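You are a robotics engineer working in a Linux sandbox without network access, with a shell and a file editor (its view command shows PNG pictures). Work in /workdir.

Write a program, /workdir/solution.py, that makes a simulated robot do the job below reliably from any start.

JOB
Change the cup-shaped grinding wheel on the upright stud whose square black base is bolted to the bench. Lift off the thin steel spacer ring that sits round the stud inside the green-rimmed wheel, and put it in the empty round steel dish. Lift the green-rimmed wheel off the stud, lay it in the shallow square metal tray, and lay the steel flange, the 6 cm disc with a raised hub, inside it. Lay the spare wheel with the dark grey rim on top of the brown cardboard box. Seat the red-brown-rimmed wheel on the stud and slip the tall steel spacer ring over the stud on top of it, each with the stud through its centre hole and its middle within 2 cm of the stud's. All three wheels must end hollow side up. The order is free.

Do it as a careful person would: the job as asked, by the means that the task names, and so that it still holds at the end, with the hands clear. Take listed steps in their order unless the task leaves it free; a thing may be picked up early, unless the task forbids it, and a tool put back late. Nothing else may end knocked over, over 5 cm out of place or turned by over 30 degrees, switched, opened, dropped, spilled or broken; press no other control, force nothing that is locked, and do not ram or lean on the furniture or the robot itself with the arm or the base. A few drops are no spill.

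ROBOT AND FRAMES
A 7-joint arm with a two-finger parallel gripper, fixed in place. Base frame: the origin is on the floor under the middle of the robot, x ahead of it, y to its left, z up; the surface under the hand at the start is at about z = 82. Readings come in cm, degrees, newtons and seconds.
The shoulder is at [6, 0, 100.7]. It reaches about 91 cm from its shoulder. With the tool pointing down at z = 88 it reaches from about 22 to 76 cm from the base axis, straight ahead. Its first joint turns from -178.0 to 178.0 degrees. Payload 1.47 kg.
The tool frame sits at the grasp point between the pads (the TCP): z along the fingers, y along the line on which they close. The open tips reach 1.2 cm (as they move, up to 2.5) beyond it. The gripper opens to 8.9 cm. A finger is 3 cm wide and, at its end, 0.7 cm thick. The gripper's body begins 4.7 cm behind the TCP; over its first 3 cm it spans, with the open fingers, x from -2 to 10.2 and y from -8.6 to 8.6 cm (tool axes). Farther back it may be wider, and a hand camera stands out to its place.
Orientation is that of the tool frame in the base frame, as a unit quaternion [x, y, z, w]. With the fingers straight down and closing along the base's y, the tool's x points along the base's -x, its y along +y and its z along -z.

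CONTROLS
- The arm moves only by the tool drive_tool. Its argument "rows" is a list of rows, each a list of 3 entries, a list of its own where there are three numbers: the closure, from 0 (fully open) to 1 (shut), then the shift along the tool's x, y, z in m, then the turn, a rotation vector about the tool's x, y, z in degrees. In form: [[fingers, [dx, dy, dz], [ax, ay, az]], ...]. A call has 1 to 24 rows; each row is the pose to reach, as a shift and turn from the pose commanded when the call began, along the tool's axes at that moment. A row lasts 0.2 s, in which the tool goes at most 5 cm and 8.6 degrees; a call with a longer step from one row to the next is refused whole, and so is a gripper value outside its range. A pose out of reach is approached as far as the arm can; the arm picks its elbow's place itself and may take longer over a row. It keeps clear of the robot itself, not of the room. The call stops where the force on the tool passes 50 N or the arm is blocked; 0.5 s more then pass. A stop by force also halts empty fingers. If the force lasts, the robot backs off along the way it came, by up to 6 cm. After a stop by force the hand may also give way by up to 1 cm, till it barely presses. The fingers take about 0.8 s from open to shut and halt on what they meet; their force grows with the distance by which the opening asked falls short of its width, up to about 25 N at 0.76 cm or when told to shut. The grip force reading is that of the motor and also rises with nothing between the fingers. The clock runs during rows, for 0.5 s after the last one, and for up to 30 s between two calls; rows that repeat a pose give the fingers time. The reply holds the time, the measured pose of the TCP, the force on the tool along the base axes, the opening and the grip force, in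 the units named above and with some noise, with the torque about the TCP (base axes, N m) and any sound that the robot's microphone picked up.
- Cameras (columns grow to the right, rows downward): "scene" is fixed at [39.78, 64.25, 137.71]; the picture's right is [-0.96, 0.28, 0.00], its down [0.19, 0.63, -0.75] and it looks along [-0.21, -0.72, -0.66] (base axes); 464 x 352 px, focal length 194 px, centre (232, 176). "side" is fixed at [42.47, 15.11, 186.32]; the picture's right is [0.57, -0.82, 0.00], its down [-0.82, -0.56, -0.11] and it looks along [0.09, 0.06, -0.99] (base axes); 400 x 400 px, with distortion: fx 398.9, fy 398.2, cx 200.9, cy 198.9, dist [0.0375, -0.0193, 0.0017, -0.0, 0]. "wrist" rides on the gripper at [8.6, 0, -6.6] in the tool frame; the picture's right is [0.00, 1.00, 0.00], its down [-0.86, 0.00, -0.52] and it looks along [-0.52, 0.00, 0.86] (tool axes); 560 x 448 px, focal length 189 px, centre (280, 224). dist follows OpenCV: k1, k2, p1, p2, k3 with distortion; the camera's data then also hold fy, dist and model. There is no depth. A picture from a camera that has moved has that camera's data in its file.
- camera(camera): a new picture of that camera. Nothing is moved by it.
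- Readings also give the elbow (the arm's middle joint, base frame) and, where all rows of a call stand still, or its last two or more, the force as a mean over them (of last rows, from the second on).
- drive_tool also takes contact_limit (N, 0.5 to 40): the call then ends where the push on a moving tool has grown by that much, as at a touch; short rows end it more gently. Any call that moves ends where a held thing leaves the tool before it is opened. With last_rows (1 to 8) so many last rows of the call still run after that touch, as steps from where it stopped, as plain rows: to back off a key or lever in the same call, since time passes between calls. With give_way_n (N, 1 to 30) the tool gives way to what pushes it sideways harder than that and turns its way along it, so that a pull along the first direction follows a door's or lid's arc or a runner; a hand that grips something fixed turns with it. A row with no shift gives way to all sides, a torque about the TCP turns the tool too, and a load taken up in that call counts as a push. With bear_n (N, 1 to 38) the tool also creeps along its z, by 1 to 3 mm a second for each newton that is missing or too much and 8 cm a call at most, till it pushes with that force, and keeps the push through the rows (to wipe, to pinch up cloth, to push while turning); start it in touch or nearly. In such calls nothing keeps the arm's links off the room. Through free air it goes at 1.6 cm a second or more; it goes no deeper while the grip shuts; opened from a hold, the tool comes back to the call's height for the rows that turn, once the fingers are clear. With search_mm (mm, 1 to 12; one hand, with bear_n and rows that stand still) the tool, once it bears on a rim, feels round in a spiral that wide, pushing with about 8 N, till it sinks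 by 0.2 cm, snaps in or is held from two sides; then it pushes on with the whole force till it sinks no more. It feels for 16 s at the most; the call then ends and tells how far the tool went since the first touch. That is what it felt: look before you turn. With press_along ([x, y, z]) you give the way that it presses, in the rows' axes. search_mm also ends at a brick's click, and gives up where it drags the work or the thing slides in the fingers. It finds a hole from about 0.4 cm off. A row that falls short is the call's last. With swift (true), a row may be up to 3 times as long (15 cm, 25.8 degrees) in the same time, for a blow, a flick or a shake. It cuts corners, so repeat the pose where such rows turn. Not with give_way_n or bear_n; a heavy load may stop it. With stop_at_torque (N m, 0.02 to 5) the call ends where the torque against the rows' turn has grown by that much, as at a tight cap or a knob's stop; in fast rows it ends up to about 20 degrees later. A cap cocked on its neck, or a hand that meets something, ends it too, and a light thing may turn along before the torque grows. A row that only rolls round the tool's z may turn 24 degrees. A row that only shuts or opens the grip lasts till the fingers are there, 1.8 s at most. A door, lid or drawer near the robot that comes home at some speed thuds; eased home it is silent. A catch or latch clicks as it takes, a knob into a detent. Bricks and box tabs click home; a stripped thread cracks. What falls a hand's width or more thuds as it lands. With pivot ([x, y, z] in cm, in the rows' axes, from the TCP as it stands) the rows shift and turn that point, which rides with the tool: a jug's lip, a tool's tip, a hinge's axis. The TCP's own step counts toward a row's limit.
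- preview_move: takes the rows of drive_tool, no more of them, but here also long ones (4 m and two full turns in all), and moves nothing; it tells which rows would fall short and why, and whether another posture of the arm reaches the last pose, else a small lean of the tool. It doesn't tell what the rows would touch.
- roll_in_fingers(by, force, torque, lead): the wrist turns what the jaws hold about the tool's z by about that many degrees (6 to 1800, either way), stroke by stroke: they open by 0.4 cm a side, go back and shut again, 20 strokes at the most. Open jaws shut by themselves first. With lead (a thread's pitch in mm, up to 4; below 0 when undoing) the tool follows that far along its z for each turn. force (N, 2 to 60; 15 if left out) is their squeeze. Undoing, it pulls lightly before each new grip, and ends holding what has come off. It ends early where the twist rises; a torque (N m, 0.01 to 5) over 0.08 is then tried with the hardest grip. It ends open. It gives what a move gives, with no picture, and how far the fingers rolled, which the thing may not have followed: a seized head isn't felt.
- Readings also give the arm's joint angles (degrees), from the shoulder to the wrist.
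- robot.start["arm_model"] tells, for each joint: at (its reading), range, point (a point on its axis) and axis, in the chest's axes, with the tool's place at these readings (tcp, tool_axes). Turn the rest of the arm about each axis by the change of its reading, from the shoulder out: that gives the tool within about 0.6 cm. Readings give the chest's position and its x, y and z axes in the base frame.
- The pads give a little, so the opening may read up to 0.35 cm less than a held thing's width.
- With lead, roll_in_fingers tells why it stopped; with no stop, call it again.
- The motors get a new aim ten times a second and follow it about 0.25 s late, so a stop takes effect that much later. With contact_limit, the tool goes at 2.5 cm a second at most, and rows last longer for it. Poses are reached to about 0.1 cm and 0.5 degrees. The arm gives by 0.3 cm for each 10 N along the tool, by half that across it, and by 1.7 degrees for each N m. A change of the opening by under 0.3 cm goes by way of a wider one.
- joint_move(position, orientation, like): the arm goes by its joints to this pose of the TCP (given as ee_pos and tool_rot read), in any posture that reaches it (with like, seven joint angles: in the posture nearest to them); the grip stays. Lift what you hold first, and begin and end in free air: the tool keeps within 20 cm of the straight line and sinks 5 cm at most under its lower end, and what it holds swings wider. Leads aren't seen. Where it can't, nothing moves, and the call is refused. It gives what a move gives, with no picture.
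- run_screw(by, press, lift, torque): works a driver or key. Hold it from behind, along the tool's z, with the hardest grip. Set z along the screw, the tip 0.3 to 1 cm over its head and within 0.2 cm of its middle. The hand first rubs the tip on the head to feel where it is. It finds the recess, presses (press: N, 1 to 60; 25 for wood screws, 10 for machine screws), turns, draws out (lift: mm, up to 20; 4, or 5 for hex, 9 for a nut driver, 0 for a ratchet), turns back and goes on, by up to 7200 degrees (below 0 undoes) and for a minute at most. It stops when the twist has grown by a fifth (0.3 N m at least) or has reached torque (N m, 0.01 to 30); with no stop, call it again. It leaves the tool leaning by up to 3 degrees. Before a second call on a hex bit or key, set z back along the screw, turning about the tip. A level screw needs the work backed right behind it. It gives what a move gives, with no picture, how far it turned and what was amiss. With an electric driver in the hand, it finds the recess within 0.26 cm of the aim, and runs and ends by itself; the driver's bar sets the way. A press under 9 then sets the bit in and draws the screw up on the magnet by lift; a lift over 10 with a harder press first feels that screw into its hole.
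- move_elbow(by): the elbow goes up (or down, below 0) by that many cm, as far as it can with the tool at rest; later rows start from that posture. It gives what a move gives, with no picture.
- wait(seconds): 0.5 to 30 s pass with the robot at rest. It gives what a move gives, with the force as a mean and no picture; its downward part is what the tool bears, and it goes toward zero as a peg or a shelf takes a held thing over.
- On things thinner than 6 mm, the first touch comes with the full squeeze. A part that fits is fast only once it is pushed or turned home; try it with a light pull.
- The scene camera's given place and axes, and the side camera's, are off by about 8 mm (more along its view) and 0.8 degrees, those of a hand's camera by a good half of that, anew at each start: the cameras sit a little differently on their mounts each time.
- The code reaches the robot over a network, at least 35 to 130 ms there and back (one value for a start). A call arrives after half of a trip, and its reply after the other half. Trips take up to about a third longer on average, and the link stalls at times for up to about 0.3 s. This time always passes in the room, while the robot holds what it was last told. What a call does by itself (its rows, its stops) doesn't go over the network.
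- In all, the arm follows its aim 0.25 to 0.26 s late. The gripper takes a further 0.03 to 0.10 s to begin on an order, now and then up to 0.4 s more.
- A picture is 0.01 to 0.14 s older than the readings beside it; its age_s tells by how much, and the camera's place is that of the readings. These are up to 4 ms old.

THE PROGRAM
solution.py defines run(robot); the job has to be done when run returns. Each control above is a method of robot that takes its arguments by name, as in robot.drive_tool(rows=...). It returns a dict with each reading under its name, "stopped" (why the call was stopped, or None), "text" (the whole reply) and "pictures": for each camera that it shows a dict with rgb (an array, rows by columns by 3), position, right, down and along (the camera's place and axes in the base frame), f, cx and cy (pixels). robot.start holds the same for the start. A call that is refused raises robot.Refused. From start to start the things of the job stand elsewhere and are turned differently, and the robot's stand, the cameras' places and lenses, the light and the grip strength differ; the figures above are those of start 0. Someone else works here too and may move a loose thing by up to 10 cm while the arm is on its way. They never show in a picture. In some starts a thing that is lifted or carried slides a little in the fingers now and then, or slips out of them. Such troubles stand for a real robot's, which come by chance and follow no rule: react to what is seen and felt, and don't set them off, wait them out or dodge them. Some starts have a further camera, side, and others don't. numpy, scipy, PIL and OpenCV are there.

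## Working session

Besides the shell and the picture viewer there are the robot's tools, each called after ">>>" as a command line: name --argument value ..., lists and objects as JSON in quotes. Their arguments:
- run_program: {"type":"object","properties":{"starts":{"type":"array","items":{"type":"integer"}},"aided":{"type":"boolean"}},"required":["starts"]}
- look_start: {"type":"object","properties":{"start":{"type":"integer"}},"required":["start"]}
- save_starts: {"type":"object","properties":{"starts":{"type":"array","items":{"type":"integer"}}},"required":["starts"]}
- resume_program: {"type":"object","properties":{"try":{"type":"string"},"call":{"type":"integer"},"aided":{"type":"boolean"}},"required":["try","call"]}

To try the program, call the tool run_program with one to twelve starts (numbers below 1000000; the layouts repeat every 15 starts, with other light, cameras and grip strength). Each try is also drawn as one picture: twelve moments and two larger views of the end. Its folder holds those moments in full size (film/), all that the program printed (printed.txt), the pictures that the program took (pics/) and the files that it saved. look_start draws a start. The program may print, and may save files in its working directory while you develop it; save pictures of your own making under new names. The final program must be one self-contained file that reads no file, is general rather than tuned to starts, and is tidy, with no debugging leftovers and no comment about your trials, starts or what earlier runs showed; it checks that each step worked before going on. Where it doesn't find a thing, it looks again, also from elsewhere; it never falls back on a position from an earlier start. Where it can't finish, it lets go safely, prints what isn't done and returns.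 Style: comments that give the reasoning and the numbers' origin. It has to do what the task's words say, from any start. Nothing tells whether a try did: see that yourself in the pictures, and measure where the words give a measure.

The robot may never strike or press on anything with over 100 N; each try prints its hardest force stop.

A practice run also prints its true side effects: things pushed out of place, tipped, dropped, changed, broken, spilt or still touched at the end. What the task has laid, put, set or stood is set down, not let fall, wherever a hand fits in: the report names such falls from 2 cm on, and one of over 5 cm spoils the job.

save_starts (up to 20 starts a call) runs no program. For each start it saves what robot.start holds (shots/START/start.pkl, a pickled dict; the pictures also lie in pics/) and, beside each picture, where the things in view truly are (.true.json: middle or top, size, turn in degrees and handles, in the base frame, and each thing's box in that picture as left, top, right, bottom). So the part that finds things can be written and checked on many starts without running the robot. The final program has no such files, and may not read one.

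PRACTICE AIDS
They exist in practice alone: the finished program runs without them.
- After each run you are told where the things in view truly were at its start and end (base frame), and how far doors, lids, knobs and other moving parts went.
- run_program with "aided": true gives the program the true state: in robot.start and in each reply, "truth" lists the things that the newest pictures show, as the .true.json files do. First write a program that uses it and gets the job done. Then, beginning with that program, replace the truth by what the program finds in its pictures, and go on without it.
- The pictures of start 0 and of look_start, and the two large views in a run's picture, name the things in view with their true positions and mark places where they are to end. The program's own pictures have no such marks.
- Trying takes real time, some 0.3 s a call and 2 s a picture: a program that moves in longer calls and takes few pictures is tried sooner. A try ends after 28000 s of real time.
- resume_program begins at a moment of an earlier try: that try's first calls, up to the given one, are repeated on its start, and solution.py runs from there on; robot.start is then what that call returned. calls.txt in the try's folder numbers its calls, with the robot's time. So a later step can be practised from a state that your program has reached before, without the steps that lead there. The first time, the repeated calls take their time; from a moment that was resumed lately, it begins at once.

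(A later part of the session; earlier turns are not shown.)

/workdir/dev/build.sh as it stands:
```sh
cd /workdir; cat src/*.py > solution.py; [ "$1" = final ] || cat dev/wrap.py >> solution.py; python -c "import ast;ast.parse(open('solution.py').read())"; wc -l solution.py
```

```bash
cd /workdir && cat src/60_job.py
```

```text
# ------------------------------------------------------------------ the job

# Camera places for the survey: bearing and distance from the shoulder, height
# over the bench, turn and tilt of the hand.  Each place on the bench is in
# two to four pictures; the calibration needs the turns, tilts and heights to differ.
SURVEY = [(60, 38, 42, 0, 25), (45, 60, 38, -20, 31), (25, 35, 42, 20, 10),
          (15, 62, 38, 15, 40), (-10, 36, 42, 0, 25), (-22, 58, 38, 25, 15)]
SECOND_SURVEY = [(-50, 45, 44, 0, 31), (-28, 30, 44, -20, 10), (-5, 62, 42, -15, 31),
                 (30, 50, 44, 0, 31), (55, 28, 44, 20, 10), (78, 48, 44, 0, 31)]
ATTEMPTS = 9            # for each part; a slip uses up one


class Job:
    """Looks, picks and puts."""

    def __init__(self, robot):
        self.robot, self.arm, self.bench = robot, Arm(robot), Bench()
        self.hold = self.first_hold = None      # the tool's pose in the held part's frame: now, and when gripped

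    # Moving

    def load_pose(self):
        return self.arm.pose @ self.hold.inverse()

    def aloft(self, tool):
        """A tool pose, raised as far as it takes for hand and load to be at carrying height."""
        points = hand_points(self.arm.opening)
        if self.bench.held:
            points = np.vstack([points, self.hold.inverse().carry(self.bench.held.hull())])
        return tool.moved(max(self.bench.level + CARRY - tool.carry(points)[:, 2].min(), 0) * UP)

    def cross(self, target):
        """Go up, and across to above a pose, keeping away from whatever may be tall.

        A load stays low, and over bare bench where that is not much farther:
        what slips out there lands flat and harms nothing.
        """
        arm, bench, load, hand = self.arm, self.bench, self.bench.held, hand_points(self.arm.opening)

        def cost(way):
            way = [arm.aim] + way
            places = np.array([(tool @ self.hold.inverse() if load else tool).place for tool in way])
            crowded = bench.obstacles(places, load.shape.radius + 2 if load else 3) > bench.level
            exposed = np.array([bench.exposure(tool.carry(hand)) for tool in way])
            toll = 1 + (4 if load else 1) * crowded + 15 * exposed
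            return 30 * sum(map(overreach, way)) + np.linalg.norm(np.diff(places, axis=0), axis=1) @ toll[1:]

        lifted = self.aloft(arm.aim)
        if lifted.place[2] > arm.aim.place[2] + 0.5 and not any(arm.line(lifted, 2.0) for _ in range(3)):
            raise Setback("the hand can't rise")
        for _ in range(2):      # a way that grazes the edge of the arm's reach may end early
            arrived = arm.drive(min(arm.arcs(self.aloft(target), [0] if load else [0, 6, 14]), key=cost))
            if arm.stopped:
                raise Setback("the arm was stopped on its way")
            arm.raise_elbow()
            if arrived:
                break

    def travel(self, target):
        """Like cross(), but a twisted arm is first put right if the hand is empty.

        Where the upper arm stands upright the first and third joints can turn
        against each other, and would in the end run into their limits.  Undoing
        that may dip the hand by 5 cm, so it is done higher than any bottle.
        """
        if abs(self.arm.joints[2]) > 70 and not self.bench.held:
            axes = facing(np.clip(azimuth(self.arm.pose.place), -10, 30), 0)
            self.cross(Pose(np.r_[SHOULDER[:2], self.bench.level + 35] + 42 * axes[:, 0], axes))
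            self.arm.untwist()
        self.cross(target)

    def descend(self, target):
        """Go to a pose from above it, watching the force; False if something is in the way."""
        return self.arm.line(target, 0.5, contact_limit=5)

    def lift(self, axis=UP):
        """Draw hand and load out of whatever they are in: the stud stands 2.8 cm over its collar."""
        return self.arm.line(self.arm.aim.moved(3.3 * axis), 0.5, contact_limit=20)

    # Looking

    def look(self):
        """Take a picture.  A held part is measured in it, and then left out of it."""
        self.arm.rest()
        view = View(self.robot.camera(camera="wrist")["pictures"]["wrist"], self.bench.mount,
                    self.arm.pose, self.arm.opening)
        part = self.bench.held
        if not part:
            return view
        # The pads keep a ring centred and square to them; it can only sink and
        # tip forward.  A wheel hangs by one side and can tip any way.
        doubts = np.array((0.12, 0.12, 0.15, 1.5, 1.5, 0) if part.grip.aside else (0.06, 0.04, 0.1, 0, 1, 0))
        (kept, kept_score), (slid, slid_score) = (
            fit(part.shape, self.arm.pose @ hold.inverse(), [view], scale * doubts, pull)
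            for hold, scale, pull in ((self.first_hold, 1, 0.02), (self.hold, 5, 0.01)))
        if max(kept_score, slid_score) > 0.8 * part.shape.least:
            self.hold = (slid if slid_score > kept_score + 0.07 else kept).inverse() @ self.arm.pose
        return view.without([self.load_pose().carry(part.hull())])

    def look_at(self, place, offset=(0, 0)):
        """A picture of a place from above, or from `offset` (outward, to the left).

        It is taken from 24 cm, or from farther if the hand would come near something tall.
        """
        wanted, hand, options = turn(azimuth(place) * UP) @ np.r_[offset, 22], hand_points(self.arm.opening), []
        for heading, tilt, farther in itertools.product(range(-75, 76, 15), range(0, 46, 5), (1, 1.25, 1.55)):
            axes = facing(azimuth(place) + heading, tilt)
            # 10 degrees off the fingers' direction, the place shows well clear of them.
            eye = -24 * facing(azimuth(place) + heading, tilt - 10)[:, 2]
            tool = Pose(place + farther * eye - axes @ CAMERA, axes)
            cost = 20 * overreach(tool) + 30 * self.bench.exposure(tool.carry(hand))
            options.append((cost + np.linalg.norm(eye - wanted) + abs(heading) / 40 + 8 * farther, tool))
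        if not self.bench.held:
            self.arm.closure = 1.0      # shut fingers hide least
        self.travel(min(options, key=lambda option: option[0])[1])
        return self.look()

    def look_round(self, place):
        """Pictures from three sides: they fix heights, and glare spoils one at the most."""
        return [self.look_at(place, offset) for offset in ((-5, 11), (0, 0), (-5, -11))]

    def survey(self, stations):
        views = []
        self.arm.closure = 1.0
        for bearing, distance, height, heading, tilt in stations:
            eye = np.r_[SHOULDER[:2], self.bench.level + height] + distance * turn(bearing * UP)[:, 0]
            axes = facing(bearing + heading, tilt)
            tool = Pose(eye - axes @ CAMERA, axes)
            self.travel(tool)
            views.append(self.look())
        return views

    def find_everything(self):
        """Calibrate the camera and find the job's things, with a second survey if one is missing."""
        bench, views = self.bench, []
        # The hand begins with its camera toward the robot, and swings it round well over the bench.
        self.arm.line(self.arm.pose.moved(max(bench.level + 36 - self.arm.pose.place[2], 0) * UP), 3.0)
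        for stations in (SURVEY, SECOND_SURVEY):
            new = self.survey(stations)
            bench.mount.calibrate(new)
            views += new
            bench.map_clutter(views)
            if not bench.stud.pose:
                bench.find_stud(views, Scan(views, *AREA))
                if bench.stud.pose:
                    # Close pictures pin down the camera's place, and with it all heights.
                    close = self.look_round(bench.green.place)
                    bench.mount.calibrate(close)
                    views += close
                    bench.find_stud(close, Scan(close, bench.stud.place[:2] - 9, bench.stud.place[:2] + 9))
            bench.find_loose(views, Scan(views, *AREA))
            if all(thing.pose for thing in bench.things):
                break
        bench.map_clutter(views)

    def seek_nearby(self, thing):
        """Search as far as a thing may have been moved (10 cm) or have slid after a fall."""
        reach = 13 + thing.shape.radius
        return self.bench.search(thing, self.look_round(thing.place), thing.place[:2] - reach, thing.place[:2] + reach)

    def seek(self, thing):
        """Find a thing that isn't where it was: nearby, or else anywhere, or else standing on its edge."""
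        last_seen = thing.place
        if self.seek_nearby(thing):
            return
        for stations in (SURVEY, SECOND_SURVEY):
            views = self.survey(stations)
            if self.bench.search(thing, views, *AREA) and self.seek_nearby(thing):
                return
        standing = thing.grip and self.bench.on_edge(thing, views + self.look_round(last_seen))
        if standing:
            self.tip_over(thing, standing)
            if self.seek_nearby(thing):
                return
        thing.pose, thing.sure = None, False
        raise Setback(f"the {thing.name} is nowhere to be seen")

    # Handling

    def tip_over(self, part, pose):
        """Push over a part that has landed on its edge, so that its top comes up."""
        radius, thickness = part.shape.bands[0]
        if thickness < part.shape.height:
            # Edges leave some doubt which side a hub is on; seen from above, its round wall has a highlight.
            view, wall = self.look_at(pose.place), rings(part.shape, (part.shape.bands[1][0], thickness + 0.5))
            pose = max(pose, pose @ Pose(thickness * UP, turn([0, 180, 0])), key=lambda side: sample(
                view.tones[..., 0], view.project(side.carry(wall[wall[:, 1] > 0]))[None]).max())
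        # The flat of the shut fingers pushes well above its middle.  It tips after 2 cm
        # at the most; rising meanwhile keeps the fingers from holding it down.
        across = np.degrees(np.arctan2(*pose.axes[1::-1, 0])) - azimuth(pose.place)
        tips = pose.carry((part.shape.height + 1.5) * UP) + 0.35 * radius * UP
        ways = [facing(azimuth(pose.place) + wrap(2 * across) / 2, tilt) for tilt in range(0, 33, 8)]
        tool = min((Pose(tips - tip_reach(0) * axes[:, 2], axes) for axes in ways), key=overreach)
        self.travel(tool)
        if self.descend(tool):
            self.arm.line(tool.moved(0.6 * UP - 4.5 * pose.axes[:, 2]), 0.4, contact_limit=8)
        self.lift()
        part.pose = self.bench.resting(part, Pose(pose.place - radius * pose.axes[:, 2], np.eye(3)))

    def pick(self, part, holder):
        """Grip a part in a way that also suits its holder, and lift it free."""
        arm, grip = self.arm, part.grip
        hold = self.bench.plan_hold(part, holder)
        axis = part.pose.axes[:, 2]
        over = Pose(hold.place + (part.shape.height - grip.low + 0.8) * UP, hold.axes)

        def give_up(reason):
            part.blocked.append(Pose(part.place, arm.pose.axes))
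            raise Setback(reason)

        def confirm():
            view = self.look()
            if not (self.bench.check(part, view) or self.bench.still_there(part, view)):
                give_up("it isn't to be seen where it was")

        arm.closure = 1 - grip.opening / FULL_OPENING
        self.travel(part.pose @ over)
        confirm()
        if not self.descend(part.pose @ over):
            give_up("something is in the hand's way")
        confirm()
        arm.settle(part.pose @ over)
        target = part.pose @ hold
        touched = arm.feel(target.moved(-0.5 * grip.feel * axis))
        if (arm.pose.place - target.place) @ axis > 0.45:
            give_up("the fingers can't get down beside it")
        if touched:
            # The tips swing out a little as they shut, and must not dig in.
            arm.line(arm.aim.moved((tip_reach(grip.width) - tip_reach(grip.opening) + 0.08) * axis), 0.5)
        arm.open_to(0)
        if abs(arm.opening - grip.width) > 0.4:
            give_up("the fingers didn't close on it")
        # Closing has centred the part between the pads; it still stands at its known height.
        part.pose = part.pose.moved(((arm.pose @ hold.inverse()).place - part.place)
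                                    @ part.pose.axes[:, 1] * part.pose.axes[:, 1])
        self.hold = self.first_hold = part.pose.inverse() @ arm.pose
        self.bench.held, arm.held_width, part.sure = part, arm.opening, False
        if not self.lift(axis):
            raise Setback("it doesn't come free")

    def thread_on(self, goal):
        """Get the held part from its first touch of the stud down to its seat.

        The hole is under 1 mm wider than the stud, about as much as the arm's
        scatter.  Once the part is on, further feeling would only cock it.
        """
        arm, entered = self.arm, self.bench.level + STUD.height - 0.8
        for _ in range(2):
            if self.load_pose().place[2] > entered:
                arm.feel_for_hole()
        for _ in range(2):
            height = self.load_pose().place[2]
            if goal.place[2] + 0.2 < height <= entered:
                arm.line(arm.aim.moved((goal.place[2] - height) * UP), 0.2, contact_limit=8)

    def set_down(self, goal, holder=None):
        """Lower the held part to a pose; True if it then rests there and may be let go."""
        arm, bench, part = self.arm, self.bench, self.bench.held
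        top = bench.tops(goal.place, part.shape.radius + 0.2)
        entry = goal.moved((max(top - goal.place[2], 0) + 0.6) * UP)
        self.travel(entry @ self.hold)
        if not self.descend(entry @ self.hold):
            return False
        view = self.look()
        if holder and not bench.still_there(holder, view):
            return False
        arm.settle(entry @ self.hold)
        touched = arm.feel(goal.moved(-0.7 * UP) @ self.hold)
        if bench.on_stud(goal.place):
            self.thread_on(goal)
        view = self.look()
        return (touched and self.load_pose().place[2] < goal.place[2] + 0.5
                and (not holder or bench.still_there(holder, view)))

    def let_go(self):
        """Open, draw the hand out, and shut it there to be sure that it is empty."""
        arm, part, low = self.arm, self.bench.held, self.arm.pose
        if part:
            part.pose = self.bench.resting(part, self.load_pose().moved(0.5 * UP))
        self.bench.held, arm.held_width = None, 0.0
        for extra in (1, 2, 3):
            arm.open_to(arm.opening + extra * LET_GO)
            if not self.lift():
                continue
            arm.open_to(0)
            if arm.opening < 0.5:
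                break
            arm.feel(low)

    def put(self, part, holder):
        """Set the held part in or on its holder, which is looked at anew each time."""
        bench = self.bench
        for _ in range(5):
            _, goal = bench.goal(part, holder, self.hold)
            self.travel((goal @ self.hold).moved(-stand_off(part) * goal.axes[:, 0]))
            if not (bench.check(holder, self.look()) or self.seek_nearby(holder)):
                raise Setback(f"the {holder.name} isn't where it was")
            if self.set_down(bench.goal(part, holder, self.hold)[1], holder):
                self.let_go()
                return
            self.lift()
        raise Setback("it doesn't go down to its place")

    def free_hand(self):
        """After a setback: put a part that is still held on bare bench, and get the hand clear."""
        arm, bench, part = self.arm, self.bench, self.bench.held
        with suppress(Setback):
            spot = bench.free_spot(part, arm.pose.place) if arm.held_width else None
            if spot is not None:
                self.set_down(bench.best_heading(part, Pose(spot, np.eye(3)), self.hold, arm.opening + LET_GO)[1])
        with suppress(Setback):
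            if arm.held_width:      # whatever is under it now, it is let go only once that bears it
                arm.feel(arm.pose.moved((bench.level - 0.5 - self.load_pose().place[2]) * UP))
        self.let_go()

    def verify(self, part, holder):
        """Look whether a part lies where it should."""
        view = self.look_at(part.place)
        for thing in (part, holder):
            if thing is not self.bench.stud and not self.bench.check(thing, view):
                self.seek(thing)
        return self.bench.lies_right(part, holder)

    def transfer(self, part, holder):
        """Bring a part to its holder, starting afresh after each setback; True once it is there."""
        for _ in range(ATTEMPTS):
            if not (part.pose and holder.pose):
                break
            try:
                for thing in (holder, part):
                    if not thing.sure:
                        self.seek(thing)
                self.pick(part, holder)
                self.put(part, holder)
                if self.verify(part, holder):
                    return True
            except Setback as setback:
                print(f"{part.name}: {setback}")
                self.free_hand()
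        return False

    def work(self, steps, done):
        """Do the steps; then look at all of them again, and redo any that no longer holds."""
        failed = set()
        for _ in range(4):
            busy = False
            for part, holder, ready in steps:
                try:
                    if part in failed or part in done and self.verify(part, holder):
                        continue
                except Setback as setback:
                    print(f"{part.name}: {setback}")
                done.discard(part)
                if ready():
                    busy = True
                    (done if self.transfer(part, holder) else failed).add(part)
            if not busy:
                break


def run(robot):
    job, done = Job(robot), set()
    bench = job.bench

    def off_stud(part):
        return not (part.pose and bench.on_stud(part.place))

    steps = [(bench.thin, bench.dish, lambda: True),
             (bench.green, bench.tray, lambda: off_stud(bench.thin)),
             (bench.flange, bench.green, lambda: bench.green in done),
             (bench.red, bench.stud, lambda: off_stud(bench.green)),
             (bench.tall, bench.red, lambda: bench.red in done),
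             (bench.grey, bench.box, lambda: True)]
    try:
        job.find_everything()
        job.work(steps, done)
    except Setback as setback:
        print(f"Stopped: {setback}")
        with suppress(Setback):
            job.free_hand()
    for part, holder, _ in steps:
        if part not in done:
            missing = [thing.name for thing in (part, holder) if not thing.pose]
            print(f"Not done: {part.name} to the {holder.name}" + (f" (not found: {', '.join(missing)})" if missing else ""))
    if len(done) == len(steps):
        print("All six parts were seen in their places.")
```

```bash
cd /workdir && cat dev/edgetest.py && cat dev/wrap.py && sh dev/build.sh && cat dev/edgetest.py >> solution.py
```

```text
_trace(Bench,'on_edge',lambda s,a,o:o and (o.place,o.axes[:,2]))
_trace(Job,'tip_over')
def _stand(s,part,offset):
    b,arm=s.bench,s.arm
    def plan(part,holder):
        grip=part.grip; axes,slope=facing(0,-28),np.radians(28)
        tips=np.array([-1.0,0,grip.low+1.5*np.sin(slope)])
        hold=Pose(tips-tip_reach(grip.width)*axes[:,2],axes); part.pose=b.best_heading(part,part.pose,hold,grip.opening)[1]; return hold
    if apart(part.place,SHOULDER)>50:
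        s.pick(part,b.tray); P=b.bare_places(9); P=P[abs(apart(P,SHOULDER)-40)<8]; spot=P[apart(P,part.place).argmin()]
        s.set_down(b.best_heading(part,Pose(spot,np.eye(3)),s.hold,5)[1]); s.let_go()
    b.plan_hold=plan; s.pick(part,None); del b.plan_hold
    P=b.bare_places(8); P=P[abs(apart(P,SHOULDER)-58)<8]; spot=P[apart(P,np.array([60,0,0])).argmin()]
    flat=Pose(spot+16*UP,turn((azimuth(spot)+offset)*UP)); s.travel(flat@s.hold)
    up=Pose(spot+14*UP,flat.axes@turn([0,-90,0])); arm.line(up@s.hold,2)
    arm.line(Pose(spot+(part.shape.radius+1.5)*UP,up.axes)@s.hold,0.5,contact_limit=5)
    arm.feel(Pose(spot+(part.shape.radius-1.5)*UP,up.axes)@s.hold)
    b.held,arm.held_width=None,0
    arm.open_to(arm.opening+1.2); arm.line(arm.aim.moved(-4*arm.aim.axes[:,2]),0.5); arm.line(arm.aim.moved(12*UP),1)
    part.pose=Pose(spot,np.eye(3)); part.sure=False
def _work(s,steps,done):
    b=s.bench
    for part,holder,offset in((b.tall,b.box,-30),(b.flange,b.tray,np.random.uniform(-50,50))):
        try: _stand(s,part,offset)
        except Setback as e: print('setup',e); s.free_hand(); continue
        s.look_at(part.place); _say('STOOD',_err(part))
        print(part.name,s.transfer(part,holder))
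Job.work=_work


# ======================= development wrapper (not part of the solution)
import builtins as _b, pickle as _pk, time as _tm, traceback as _tb
_log=open('log.txt','w',buffering=1)
np.set_printoptions(precision=2,suppress=True,linewidth=200)
def _say(*a): _b.print(*a,file=_log)
def print(*a): _b.print(*a); _say('PRINT',*a)
_S=dict(clock=0,truth=[],pics=[],last=None)
class _Proxy:
    def __init__(s,r): s.r=r; s.start=r.start; s.Refused=r.Refused; s.n=0
    def __getattr__(s,name):
        def call(**k):
            s.n+=1; o=getattr(s.r,name)(**k)
            if name=='camera':
                _S['truth']=o.get('truth') or []; l=_S['last']
                ok,j=cv2.imencode('.png',np.asarray(o['pictures']['wrist']['rgb'],np.uint8))
                _S['pics'].append(dict(n=s.n,pic={q:v for q,v in o['pictures']['wrist'].items() if q!='rgb'},png=j,ee=l['ee_pos'],q=l['tool_rot'],w=l['grip_width'],truth=_S['truth']))
                _say('  #%d pic %d'%(s.n,len(_S['pics'])-1))
            else:
                _S['last']=o; _S['clock']=o['clock']
                _say('  #%d %s'%(s.n,name[:5]),len(k.get('rows',[])),{q:v for q,v in k.items() if q not in('rows','press_along')} or '','t',o['clock'],o['ee_pos'],'F',o['ft_force'],'w',o['grip_width'],(o['stopped'] or '')[:70])
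                if 'search_mm' in k or name=='joint_move': _say('  #   text',o['text'].replace('\n',' | '))
            return o
        return call
_TN={'wheel':'cup wheel','ring':'spacer ring','flange':'wheel flange','dish':'steel parts dish','tray':'weighing tray','box':'wheel box','stud':'?'}
def _err(th,pose=None):
    pose=pose or th.pose
    if not pose: return None
    c=pose.carry(np.array([0,0,th.shape.height/2])); T=[t for t in _S['truth'] if t['name']==_TN[th.name.split()[-1]]]
    if not T: return ''
    t=min(T,key=lambda t:np.linalg.norm(c-t['centre'])); return 'err %s tilt %s'%(c-t['centre'],t.get('tilt'))
def _trace(cls,name,after=None):
    f=getattr(cls,name)
    def g(s,*a,**k):
        nm=[x.name for x in a if isinstance(x,Thing)]
        if after is None: _say('>',name,*nm)
        t=_tm.process_time(); o=f(s,*a,**k)
        if after: _say('<',name,*nm,after(s,a,o),'cpu %.1f'%(_tm.process_time()-t))
        return o
    setattr(cls,name,g)
_fit=fit
def fit(*a,**k):
    o=_fit(*a,**k); _S.setdefault('fits',[]).append(o); return o
def _sc(n): return ' '.join('%.2f'%f[1] for f in _S['fits'][-n:])
for n in('pick','put','seek','seek_nearby','free_hand','verify','let_go','survey'): _trace(Job,n)
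_trace(Bench,'check',lambda s,a,o:'%s %s %s %s'%(o,_sc(1),_S['fits'][-1][0].place,_err(a[0],_S['fits'][-1][0])))
_trace(Bench,'still_there',lambda s,a,o:'%s %s'%(o,_sc(1)))
_trace(Bench,'choose',lambda s,a,o:'%s %s | %s'%(o,a[0].pose and (a[0].place,lean(a[0].pose.axes),_err(a[0])),[(round(float(sc),2),p.place.round(1).tolist()) for p,sc in sorted(a[2],key=lambda f:-f[1])[:5]]))
_trace(Bench,'plan_hold',lambda s,a,o:'tilt %.0f side %.0f turn %.0f'%(np.degrees(np.arccos(-o.axes[2,2])),o.place[1],wrap(np.degrees(np.arctan2(a[0].pose.axes[1,0],a[0].pose.axes[0,0]))-azimuth(a[0].place))))
_trace(Bench,'lies_right',lambda s,a,o:o)
_trace(Mount,'calibrate',lambda s,a,o:(s.shift,s.twist,round(s.bench,2)))
_trace(Job,'set_down',lambda s,a,o:(o,s.load_pose().place-a[0].place))
_read=Arm.read
def read(s,reply,meant=None):
    if meant and not reply['stopped']:
        p=Pose(np.array(reply["ee_pos"]), Rotation.from_quat(reply["tool_rot"]).as_matrix())
        _say('  #   dev',p.place-meant.place,turn_vector(p.axes@meant.axes.T),'elbow',reply['elbow'][2],np.round(reply['joint angles']))
    _read(s,reply,meant)
Arm.read=read
_look=Job.look
def look(s):
    v=_look(s); _S['pics'][-1]['cal']=(s.bench.mount.shift,s.bench.mount.twist,s.bench.level); _S['job']=s
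    if s.bench.held:
        d=s.first_hold@s.hold.inverse(); _say('   load',_sc(2),'slid',d.place,turn_vector(d.axes),_err(s.bench.held,s.load_pose()))
    return v
Job.look=look
_run=run
def run(robot):
    _S['last']=robot.start
    try: _run(_Proxy(robot))
    except Exception: _say(_tb.format_exc()); raise
    finally:
        _pk.dump(_S['pics'],open('pics.pkl','wb')); _say('END',_S['clock'],'cpu',_tm.process_time())
        if 'job' in _S: _pk.dump(_S['job'].bench.room.astype(np.float16),open('room.pkl','wb'))
1393 solution.py
```

>>> run_program --starts '[3]' --aided true

```text
start 3: the program ran to its end; ended at 531 s after 254 calls; force stops 0; side effects: spacer tipped; picture: runs/019_start3/film.png
truly, at the start (base frame, cm): spacer ring middle [75.0, 25.5, 87.3], turned -45.0 degrees; steel parts dish middle [77.4, -17.2, 84.1], turned -103.0 degrees; cup wheel middle [75.0, 25.5, 87.6], turned -45.0 degrees; weighing tray middle [53.6, 20.4, 82.9], turned 84.0 degrees; wheel flange middle [64.6, 10.7, 82.8], turned -166.0 degrees; cup wheel middle [52.6, -12.0, 83.6], turned -167.0 degrees; wheel box middle [32.2, 7.1, 84.2], turned 166.0 degrees; cup wheel middle [77.0, 5.7, 83.6], turned -120.0 degrees; mounting stud seat top [75.0, 25.5, 86.0], turned -45.0 degrees; spacer ring middle [65.2, 40.2, 83.0], turned -44.0 degrees; degreaser bottle middle [15.7, 33.8, 93.2], turned -45.0 degrees; felt dauber middle [22.6, 26.9, 86.2], turned -45.0 degrees; sponge middle [46.2, 34.9, 83.6]; measuring jug middle [45.1, 56.4, 89.2], turned 155.0 degrees
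truly, at the end (base frame, cm): spacer ring middle [75.0, 25.5, 87.3], turned -45.0 degrees; steel parts dish middle [77.4, -17.2, 84.1], turned -103.0 degrees; cup wheel middle [75.0, 25.5, 87.6], turned -45.0 degrees; weighing tray middle [53.6, 20.4, 82.9], turned 84.0 degrees; wheel flange middle [59.1, 0.0, 88.4], turned -51.0 degrees; cup wheel middle [52.6, -12.0, 83.6], turned -167.0 degrees; wheel box middle [32.2, 7.1, 84.2], turned 166.0 degrees; cup wheel middle [77.0, 5.7, 83.6], turned -120.0 degrees; mounting stud seat top [75.0, 25.5, 86.0], turned -45.0 degrees; spacer ring middle [59.0, 0.2, 83.7], turned -120.0 degrees; left bench drawer middle [46.9, 5.8, 70.9], slid to 0.0 (shut 0.0, open 36.0)
truly, parts that move: left bench drawer slides from 0 (shut) to 360 (open) mm: 0 at the start, 0 to 0 on the way, 0 at the end; near grinder main switch turns from 0 (shut) to 90 (open) degrees: 0 at the start, 0 to 0 on the way, 0 at the end; degreaser bottle trigger turns from 0 (shut) to 20 (open) degrees: -0 at the start, -0 to -0 on the way, -0 at the end
tall ring: the tall ring is nowhere to be seen
tall ring False
flange: the flange is nowhere to be seen
flange False
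Not done: thin ring to the dish
Not done: green-rimmed wheel to the tray
Not done: flange to the green-rimmed wheel (not found: flange)
Not done: red-brown-rimmed wheel to the stud
Not done: tall ring to the red-brown-rimmed wheel (not found: tall ring)
Not done: grey-rimmed wheel to the box
```

```bash
cd /workdir && grep "STOOD\|on_edge\|choose\|PRINT\|tip_over\|seek\|survey" runs/019_*/log.txt | cut -c1-260
```

```text
> survey
< choose green-rimmed wheel True (array([75.02, 25.37, 85.98]), array([0., 0., 0.]), 'err [ 0.02 -0.13  0.03] tilt 0') | [(0.61, [75.0, 25.4, 86.0]), (0.24, [58.4, 74.8, 86.0]), (0.18, [50.6, -8.4, 86.0])] cpu 0.1
< choose green-rimmed wheel True (array([75.01, 25.37, 85.98]), array([0., 0., 0.]), 'err [ 0.01 -0.13  0.03] tilt 0') | [(0.63, [75.0, 25.4, 86.0]), (0.11, [67.2, 19.1, 86.0]), (0.05, [75.3, 16.4, 86.0])] cpu 0.1
< choose red-brown-rimmed wheel True (array([77.08,  5.66, 81.98]), array([0., 0., 0.]), 'err [ 0.08 -0.04  0.03] tilt 0') | [(0.78, [77.1, 5.7, 82.0]), (0.65, [52.7, -12.1, 82.0]), (0.26, [56.3, 43.7, 82.0])] cpu 0.1
< choose grey-rimmed wheel True (array([ 52.7 , -12.07,  81.98]), array([0., 0., 0.]), 'err [ 0.1  -0.07  0.03] tilt 0') | [(0.65, [52.7, -12.1, 82.0]), (0.26, [56.3, 43.7, 82.0]), (0.25, [77.1, -16.6, 82.0])] cpu 0.2
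< choose dish True (array([ 77.45, -17.17,  81.98]), array([0., 0., 0.]), 'err [ 0.05  0.03 -0.02] tilt 0') | [(0.49, [77.4, -17.2, 82.0]), (0.31, [56.7, 45.9, 82.0])] cpu 0.0
< choose box True (array([32.41,  7.  , 81.98]), array([0., 0., 0.]), 'err [ 0.21 -0.1   0.03] tilt 0') | [(0.79, [32.4, 7.0, 82.0]), (0.44, [13.1, 1.9, 82.0]), (0.29, [17.1, -4.2, 82.0])] cpu 0.2
< choose tray True (array([53.68, 20.32, 81.98]), array([0., 0., 0.]), 'err [ 0.08 -0.08 -0.02] tilt 0') | [(0.75, [53.7, 20.3, 82.0]), (0.37, [10.8, 1.1, 82.0]), (0.31, [47.5, 37.2, 82.0])] cpu 0.0
< choose flange True (array([64.63, 10.6 , 81.98]), array([0., 0., 0.]), 'err [ 0.03 -0.1  -0.02] tilt 0') | [(0.65, [64.6, 10.6, 82.0]), (0.44, [65.4, 40.2, 82.0]), (0.35, [76.9, 5.7, 82.0])] cpu 0.0
< choose tall ring True (array([65.3 , 40.04, 81.98]), array([0., 0., 0.]), 'err [ 0.1  -0.16 -0.02] tilt 0') | [(0.72, [65.3, 40.0, 82.0]), (0.39, [23.0, 26.4, 82.0]), (0.25, [17.6, -0.6, 82.0])] cpu 0.0
STOOD err [ 0.9  -0.4  -0.82] tilt 90
> seek tall ring
> seek_nearby tall ring
< choose tall ring False (array([60.  ,  0.  , 81.98]), array([0., 0., 0.]), 'err [ 0.9  -0.4  -0.82] tilt 90') | [(0.35, [72.7, -13.9, 86.2]), (0.35, [72.1, -13.8, 86.6]), (0.3, [52.8, -10.9, 82.0]), (0.29, [73.3, 6.4, 84.3]), (0.23, [59.1, 0.3, 82.0])] cpu 0
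> survey
< choose tall ring False (array([60.  ,  0.  , 81.98]), array([0., 0., 0.]), 'err [ 0.9  -0.4  -0.82] tilt 90') | [(0.42, [23.2, -2.8, 86.3]), (0.39, [22.8, 26.4, 82.0]), (0.38, [22.5, 26.6, 81.8]), (0.3, [91.2, 44.6, 84.3]), (0.15, [24.2, 0.2, 82.0])] cpu 0.0
> survey
< choose tall ring True (array([22.64, 26.53, 81.98]), array([ 0., -0.,  0.]), 'err [-36.46  26.13  -0.82] tilt 90') | [(0.46, [22.6, 26.5, 82.0]), (0.46, [22.6, 26.5, 82.0]), (0.4, [99.6, -19.7, 88.1]), (0.31, [43.1, 35.4, 83.1]), (0.22, [43.2, 35.7, 82.0])] 
> seek_nearby tall ring
< choose tall ring False (array([22.64, 26.53, 81.98]), array([ 0., -0.,  0.]), 'err [-36.46  26.13  -0.82] tilt 90') | [(0.4, [22.4, 26.8, 82.0]), (0.4, [22.4, 26.8, 82.0]), (0.4, [22.4, 26.8, 82.0]), (0.4, [22.4, 26.8, 82.0]), (0.37, [21.9, 26.2, 87.7])] cpu
< on_edge tall ring None cpu 33.9
PRINT tall ring: the tall ring is nowhere to be seen
PRINT tall ring False
STOOD err [ 0.9   0.   -5.62] tilt 90
> seek flange
> seek_nearby flange
< choose flange False (array([60.  ,  0.  , 81.98]), array([0., 0., 0.]), 'err [ 0.9   0.   -5.62] tilt 90') | [(0.32, [74.9, 4.3, 83.3]), (0.32, [75.4, 4.6, 82.9]), (0.32, [52.8, -11.4, 82.0]), (0.29, [53.1, -11.4, 82.9]), (0.29, [53.1, -11.4, 82.9])] cpu 0.0
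> survey
< choose flange False (array([60.  ,  0.  , 81.98]), array([0., 0., 0.]), 'err [ 0.9   0.   -5.62] tilt 90') | [(0.35, [76.6, 5.6, 82.0]), (0.35, [76.6, 5.6, 82.0]), (0.3, [52.4, -11.8, 82.0]), (0.26, [56.6, 44.6, 84.7]), (0.18, [58.2, 44.9, 82.0])] cpu 0.0
> survey
< choose flange False (array([60.  ,  0.  , 81.98]), array([0., 0., 0.]), 'err [ 0.9   0.   -5.62] tilt 90') | [(0.38, [76.6, 5.5, 82.0]), (0.37, [52.5, -12.1, 82.0]), (0.37, [52.5, -12.1, 82.0]), (0.3, [56.6, 45.0, 84.2]), (0.17, [58.2, 46.1, 82.0])] cpu 0.0
< on_edge flange None cpu 33.1
PRINT flange: the flange is nowhere to be seen
PRINT flange False
PRINT Not done: thin ring to the dish
PRINT Not done: green-rimmed wheel to the tray
PRINT Not done: flange to the green-rimmed wheel (not found: flange)
PRINT Not done: red-brown-rimmed wheel to the stud
PRINT Not done: tall ring to the red-brown-rimmed wheel (not found: tall ring)
PRINT Not done: grey-rimmed wheel to the box
```

View /workdir/runs/019_start3/film.png

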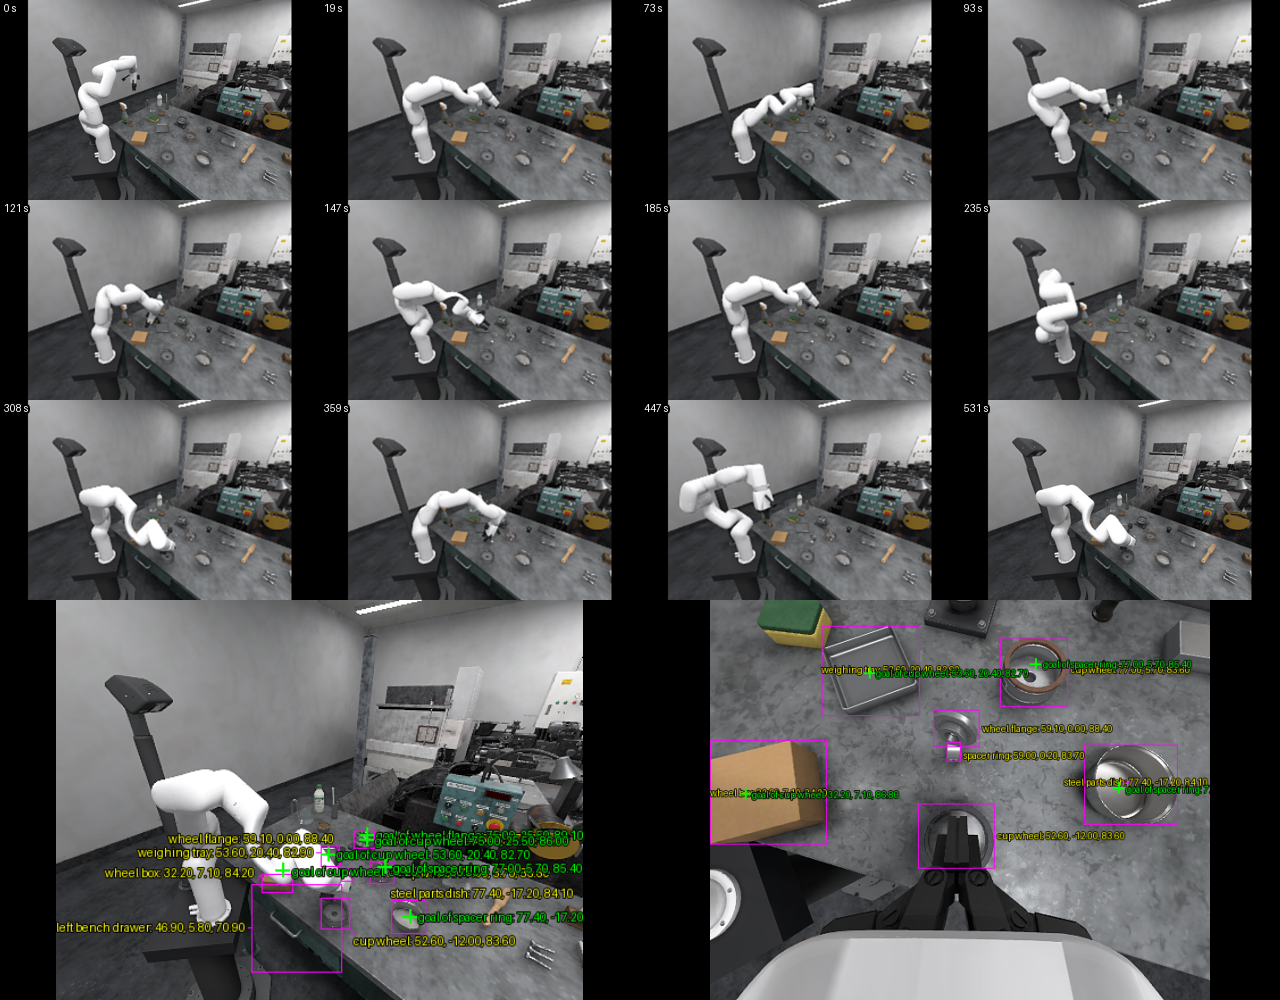

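```bash
cd /workdir && cat dev/replay.py; cat dev/pic.py; ls dev; grep -n "pic \|STOOD\|on_edge\|> s" runs/019_*/log.txt | cut -c1-100 | sed -n 1,80p
```

```text
import sys,pickle,glob,cv2,numpy as np
exec(''.join(open(f).read() for f in sorted(glob.glob('/workdir/src/*.py'))))
np.set_printoptions(precision=2,suppress=True,linewidth=200)
def views_of(run,mount=None):
    P=pickle.load(open('/workdir/runs/%s/pics.pkl'%run,'rb')); mount=mount or Mount(); V=[]
    for p in P:
        v=View(dict(p['pic'],rgb=cv2.imdecode(p['png'],1)),mount,Pose(np.array(p['ee']),Rotation.from_quat(p['q']).as_matrix()),p['w']); v.n=p['n']; v.truth=p['truth']; v.cal=p.get('cal'); V.append(v)
    return V,mount
import sys,pickle,cv2,numpy as np
sys.path.insert(0,'/workdir/dev')
# python dev/pic.py 010_start11 n1 n2 ...  -> v/a.png (pictures taken at or just before these calls)
P=pickle.load(open('/workdir/runs/%s/pics.pkl'%sys.argv[1],'rb'))
ims=[]
for n in sys.argv[2:]:
    p=[p for p in P if p['n']<=int(n)][-1]; im=cv2.imdecode(p['png'],1)[...,::-1].copy()
    cv2.putText(im,'#%d'%p['n'],(5,20),0,0.6,(0,0,255),2); ims.append(im)
c=min(len(ims),2 if len(ims)<=4 else 3)
while len(ims)%c: ims.append(0*ims[0])
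cv2.imwrite('/workdir/v/a.png',np.vstack([np.hstack(ims[i:i+c]) for i in range(0,len(ims),c)]))
aided.py
blk.py
brief.py
build.sh
c1.py
c2.py
c3.py
cache.py
cal.py
carve.py
data.py
ed.py
edge1.py
edge2.py
edge3.py
edge4.py
edge5.py
edge6.py
edgetest.py
ev.py
geo.py
hits.py
layouts.pkl
lib0.py
mont.py
pic.py
quiet.py
replay.py
show.sh
t1.py
t10.py
t2.py
t3.py
t4.py
t5.py
t6.py
t6b.py
t7.py
t8.py
t9.py
t_cal.py
tall.py
wrap.py
3:> survey
8:  #4 pic 0
13:  #7 pic 1
18:  #10 pic 2
23:  #13 pic 3
28:  #16 pic 4
33:  #19 pic 5
40:  #22 pic 6
45:  #25 pic 7
50:  #28 pic 8
67:  #32 pic 9
73:  #35 pic 10
93:  #45 pic 11
100:  #49 pic 12
117:  #56 pic 13
123:  #59 pic 14
152:  #74 pic 15
153:STOOD err [ 0.9  -0.4  -0.82] tilt 90
154:> seek tall ring
155:> seek_nearby tall ring
160:  #77 pic 16
165:  #80 pic 17
170:  #83 pic 18
172:> survey
177:  #86 pic 19
182:  #89 pic 20
187:  #92 pic 21
192:  #95 pic 22
197:  #98 pic 23
202:  #101 pic 24
204:> survey
209:  #104 pic 25
214:  #107 pic 26
219:  #110 pic 27
224:  #113 pic 28
229:  #116 pic 29
234:  #119 pic 30
236:> seek_nearby tall ring
243:  #123 pic 31
249:  #127 pic 32
255:  #131 pic 33
264:  #136 pic 34
273:  #141 pic 35
278:  #144 pic 36
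279:< on_edge tall ring None cpu 33.9
296:  #150 pic 37
302:  #153 pic 38
321:  #163 pic 39
328:  #167 pic 40
345:  #174 pic 41
351:  #177 pic 42
380:  #193 pic 43
381:STOOD err [ 0.9   0.   -5.62] tilt 90
382:> seek flange
383:> seek_nearby flange
388:  #196 pic 44
393:  #199 pic 45
398:  #202 pic 46
400:> survey
405:  #205 pic 47
410:  #208 pic 48
419:  #213 pic 49
424:  #216 pic 50
429:  #219 pic 51
434:  #222 pic 52
436:> survey
441:  #225 pic 53
446:  #228 pic 54
451:  #231 pic 55
456:  #234 pic 56
461:  #237 pic 57
466:  #240 pic 58
472:  #243 pic 59
481:  #248 pic 60
486:  #251 pic 61
487:< on_edge flange None cpu 33.1
```

```bash
cd /workdir && cat dev/edge6.py; python dev/pic.py 019_start3 77 80 83 136 141 144
```

```text
import sys,time; sys.path.insert(0,'/workdir/dev')
from replay import *
pts=outline(FLANGE._replace(kind='arch',edges=[(1.92,1.15,1)]))[0]
for run in('016_start3','012_start17','017_start3','017_start14'):
    V,m=views_of(run); m.shift,m.twist,m.bench=V[-1].cal; out=[]
    for v in V:
        t=[t for t in v.truth if 'flange' in t['name'] and 'wheel' in t['name'] and abs(t.get('tilt',0)-90)<5]
        if not t: continue
        t=t[0]; ax=turn(t['yaw']*UP)@turn([90,0,0]); T=Pose(np.r_[t['centre'][:2],m.bench+3]-0.8*ax[:,2],ax); W=T@Pose(0.62*UP,turn([0,180,0]))
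        out.append((round(float((v.eye-T.place)@ax[:,2])),round(float(np.linalg.norm(v.eye-T.place))),round(float(np.subtract(*[sample(v.tones[...,0],v.project(p.carry(pts))[None]).max() for p in (T,W)])),2)))
    print(run,ax[:,2],out[:16])
```

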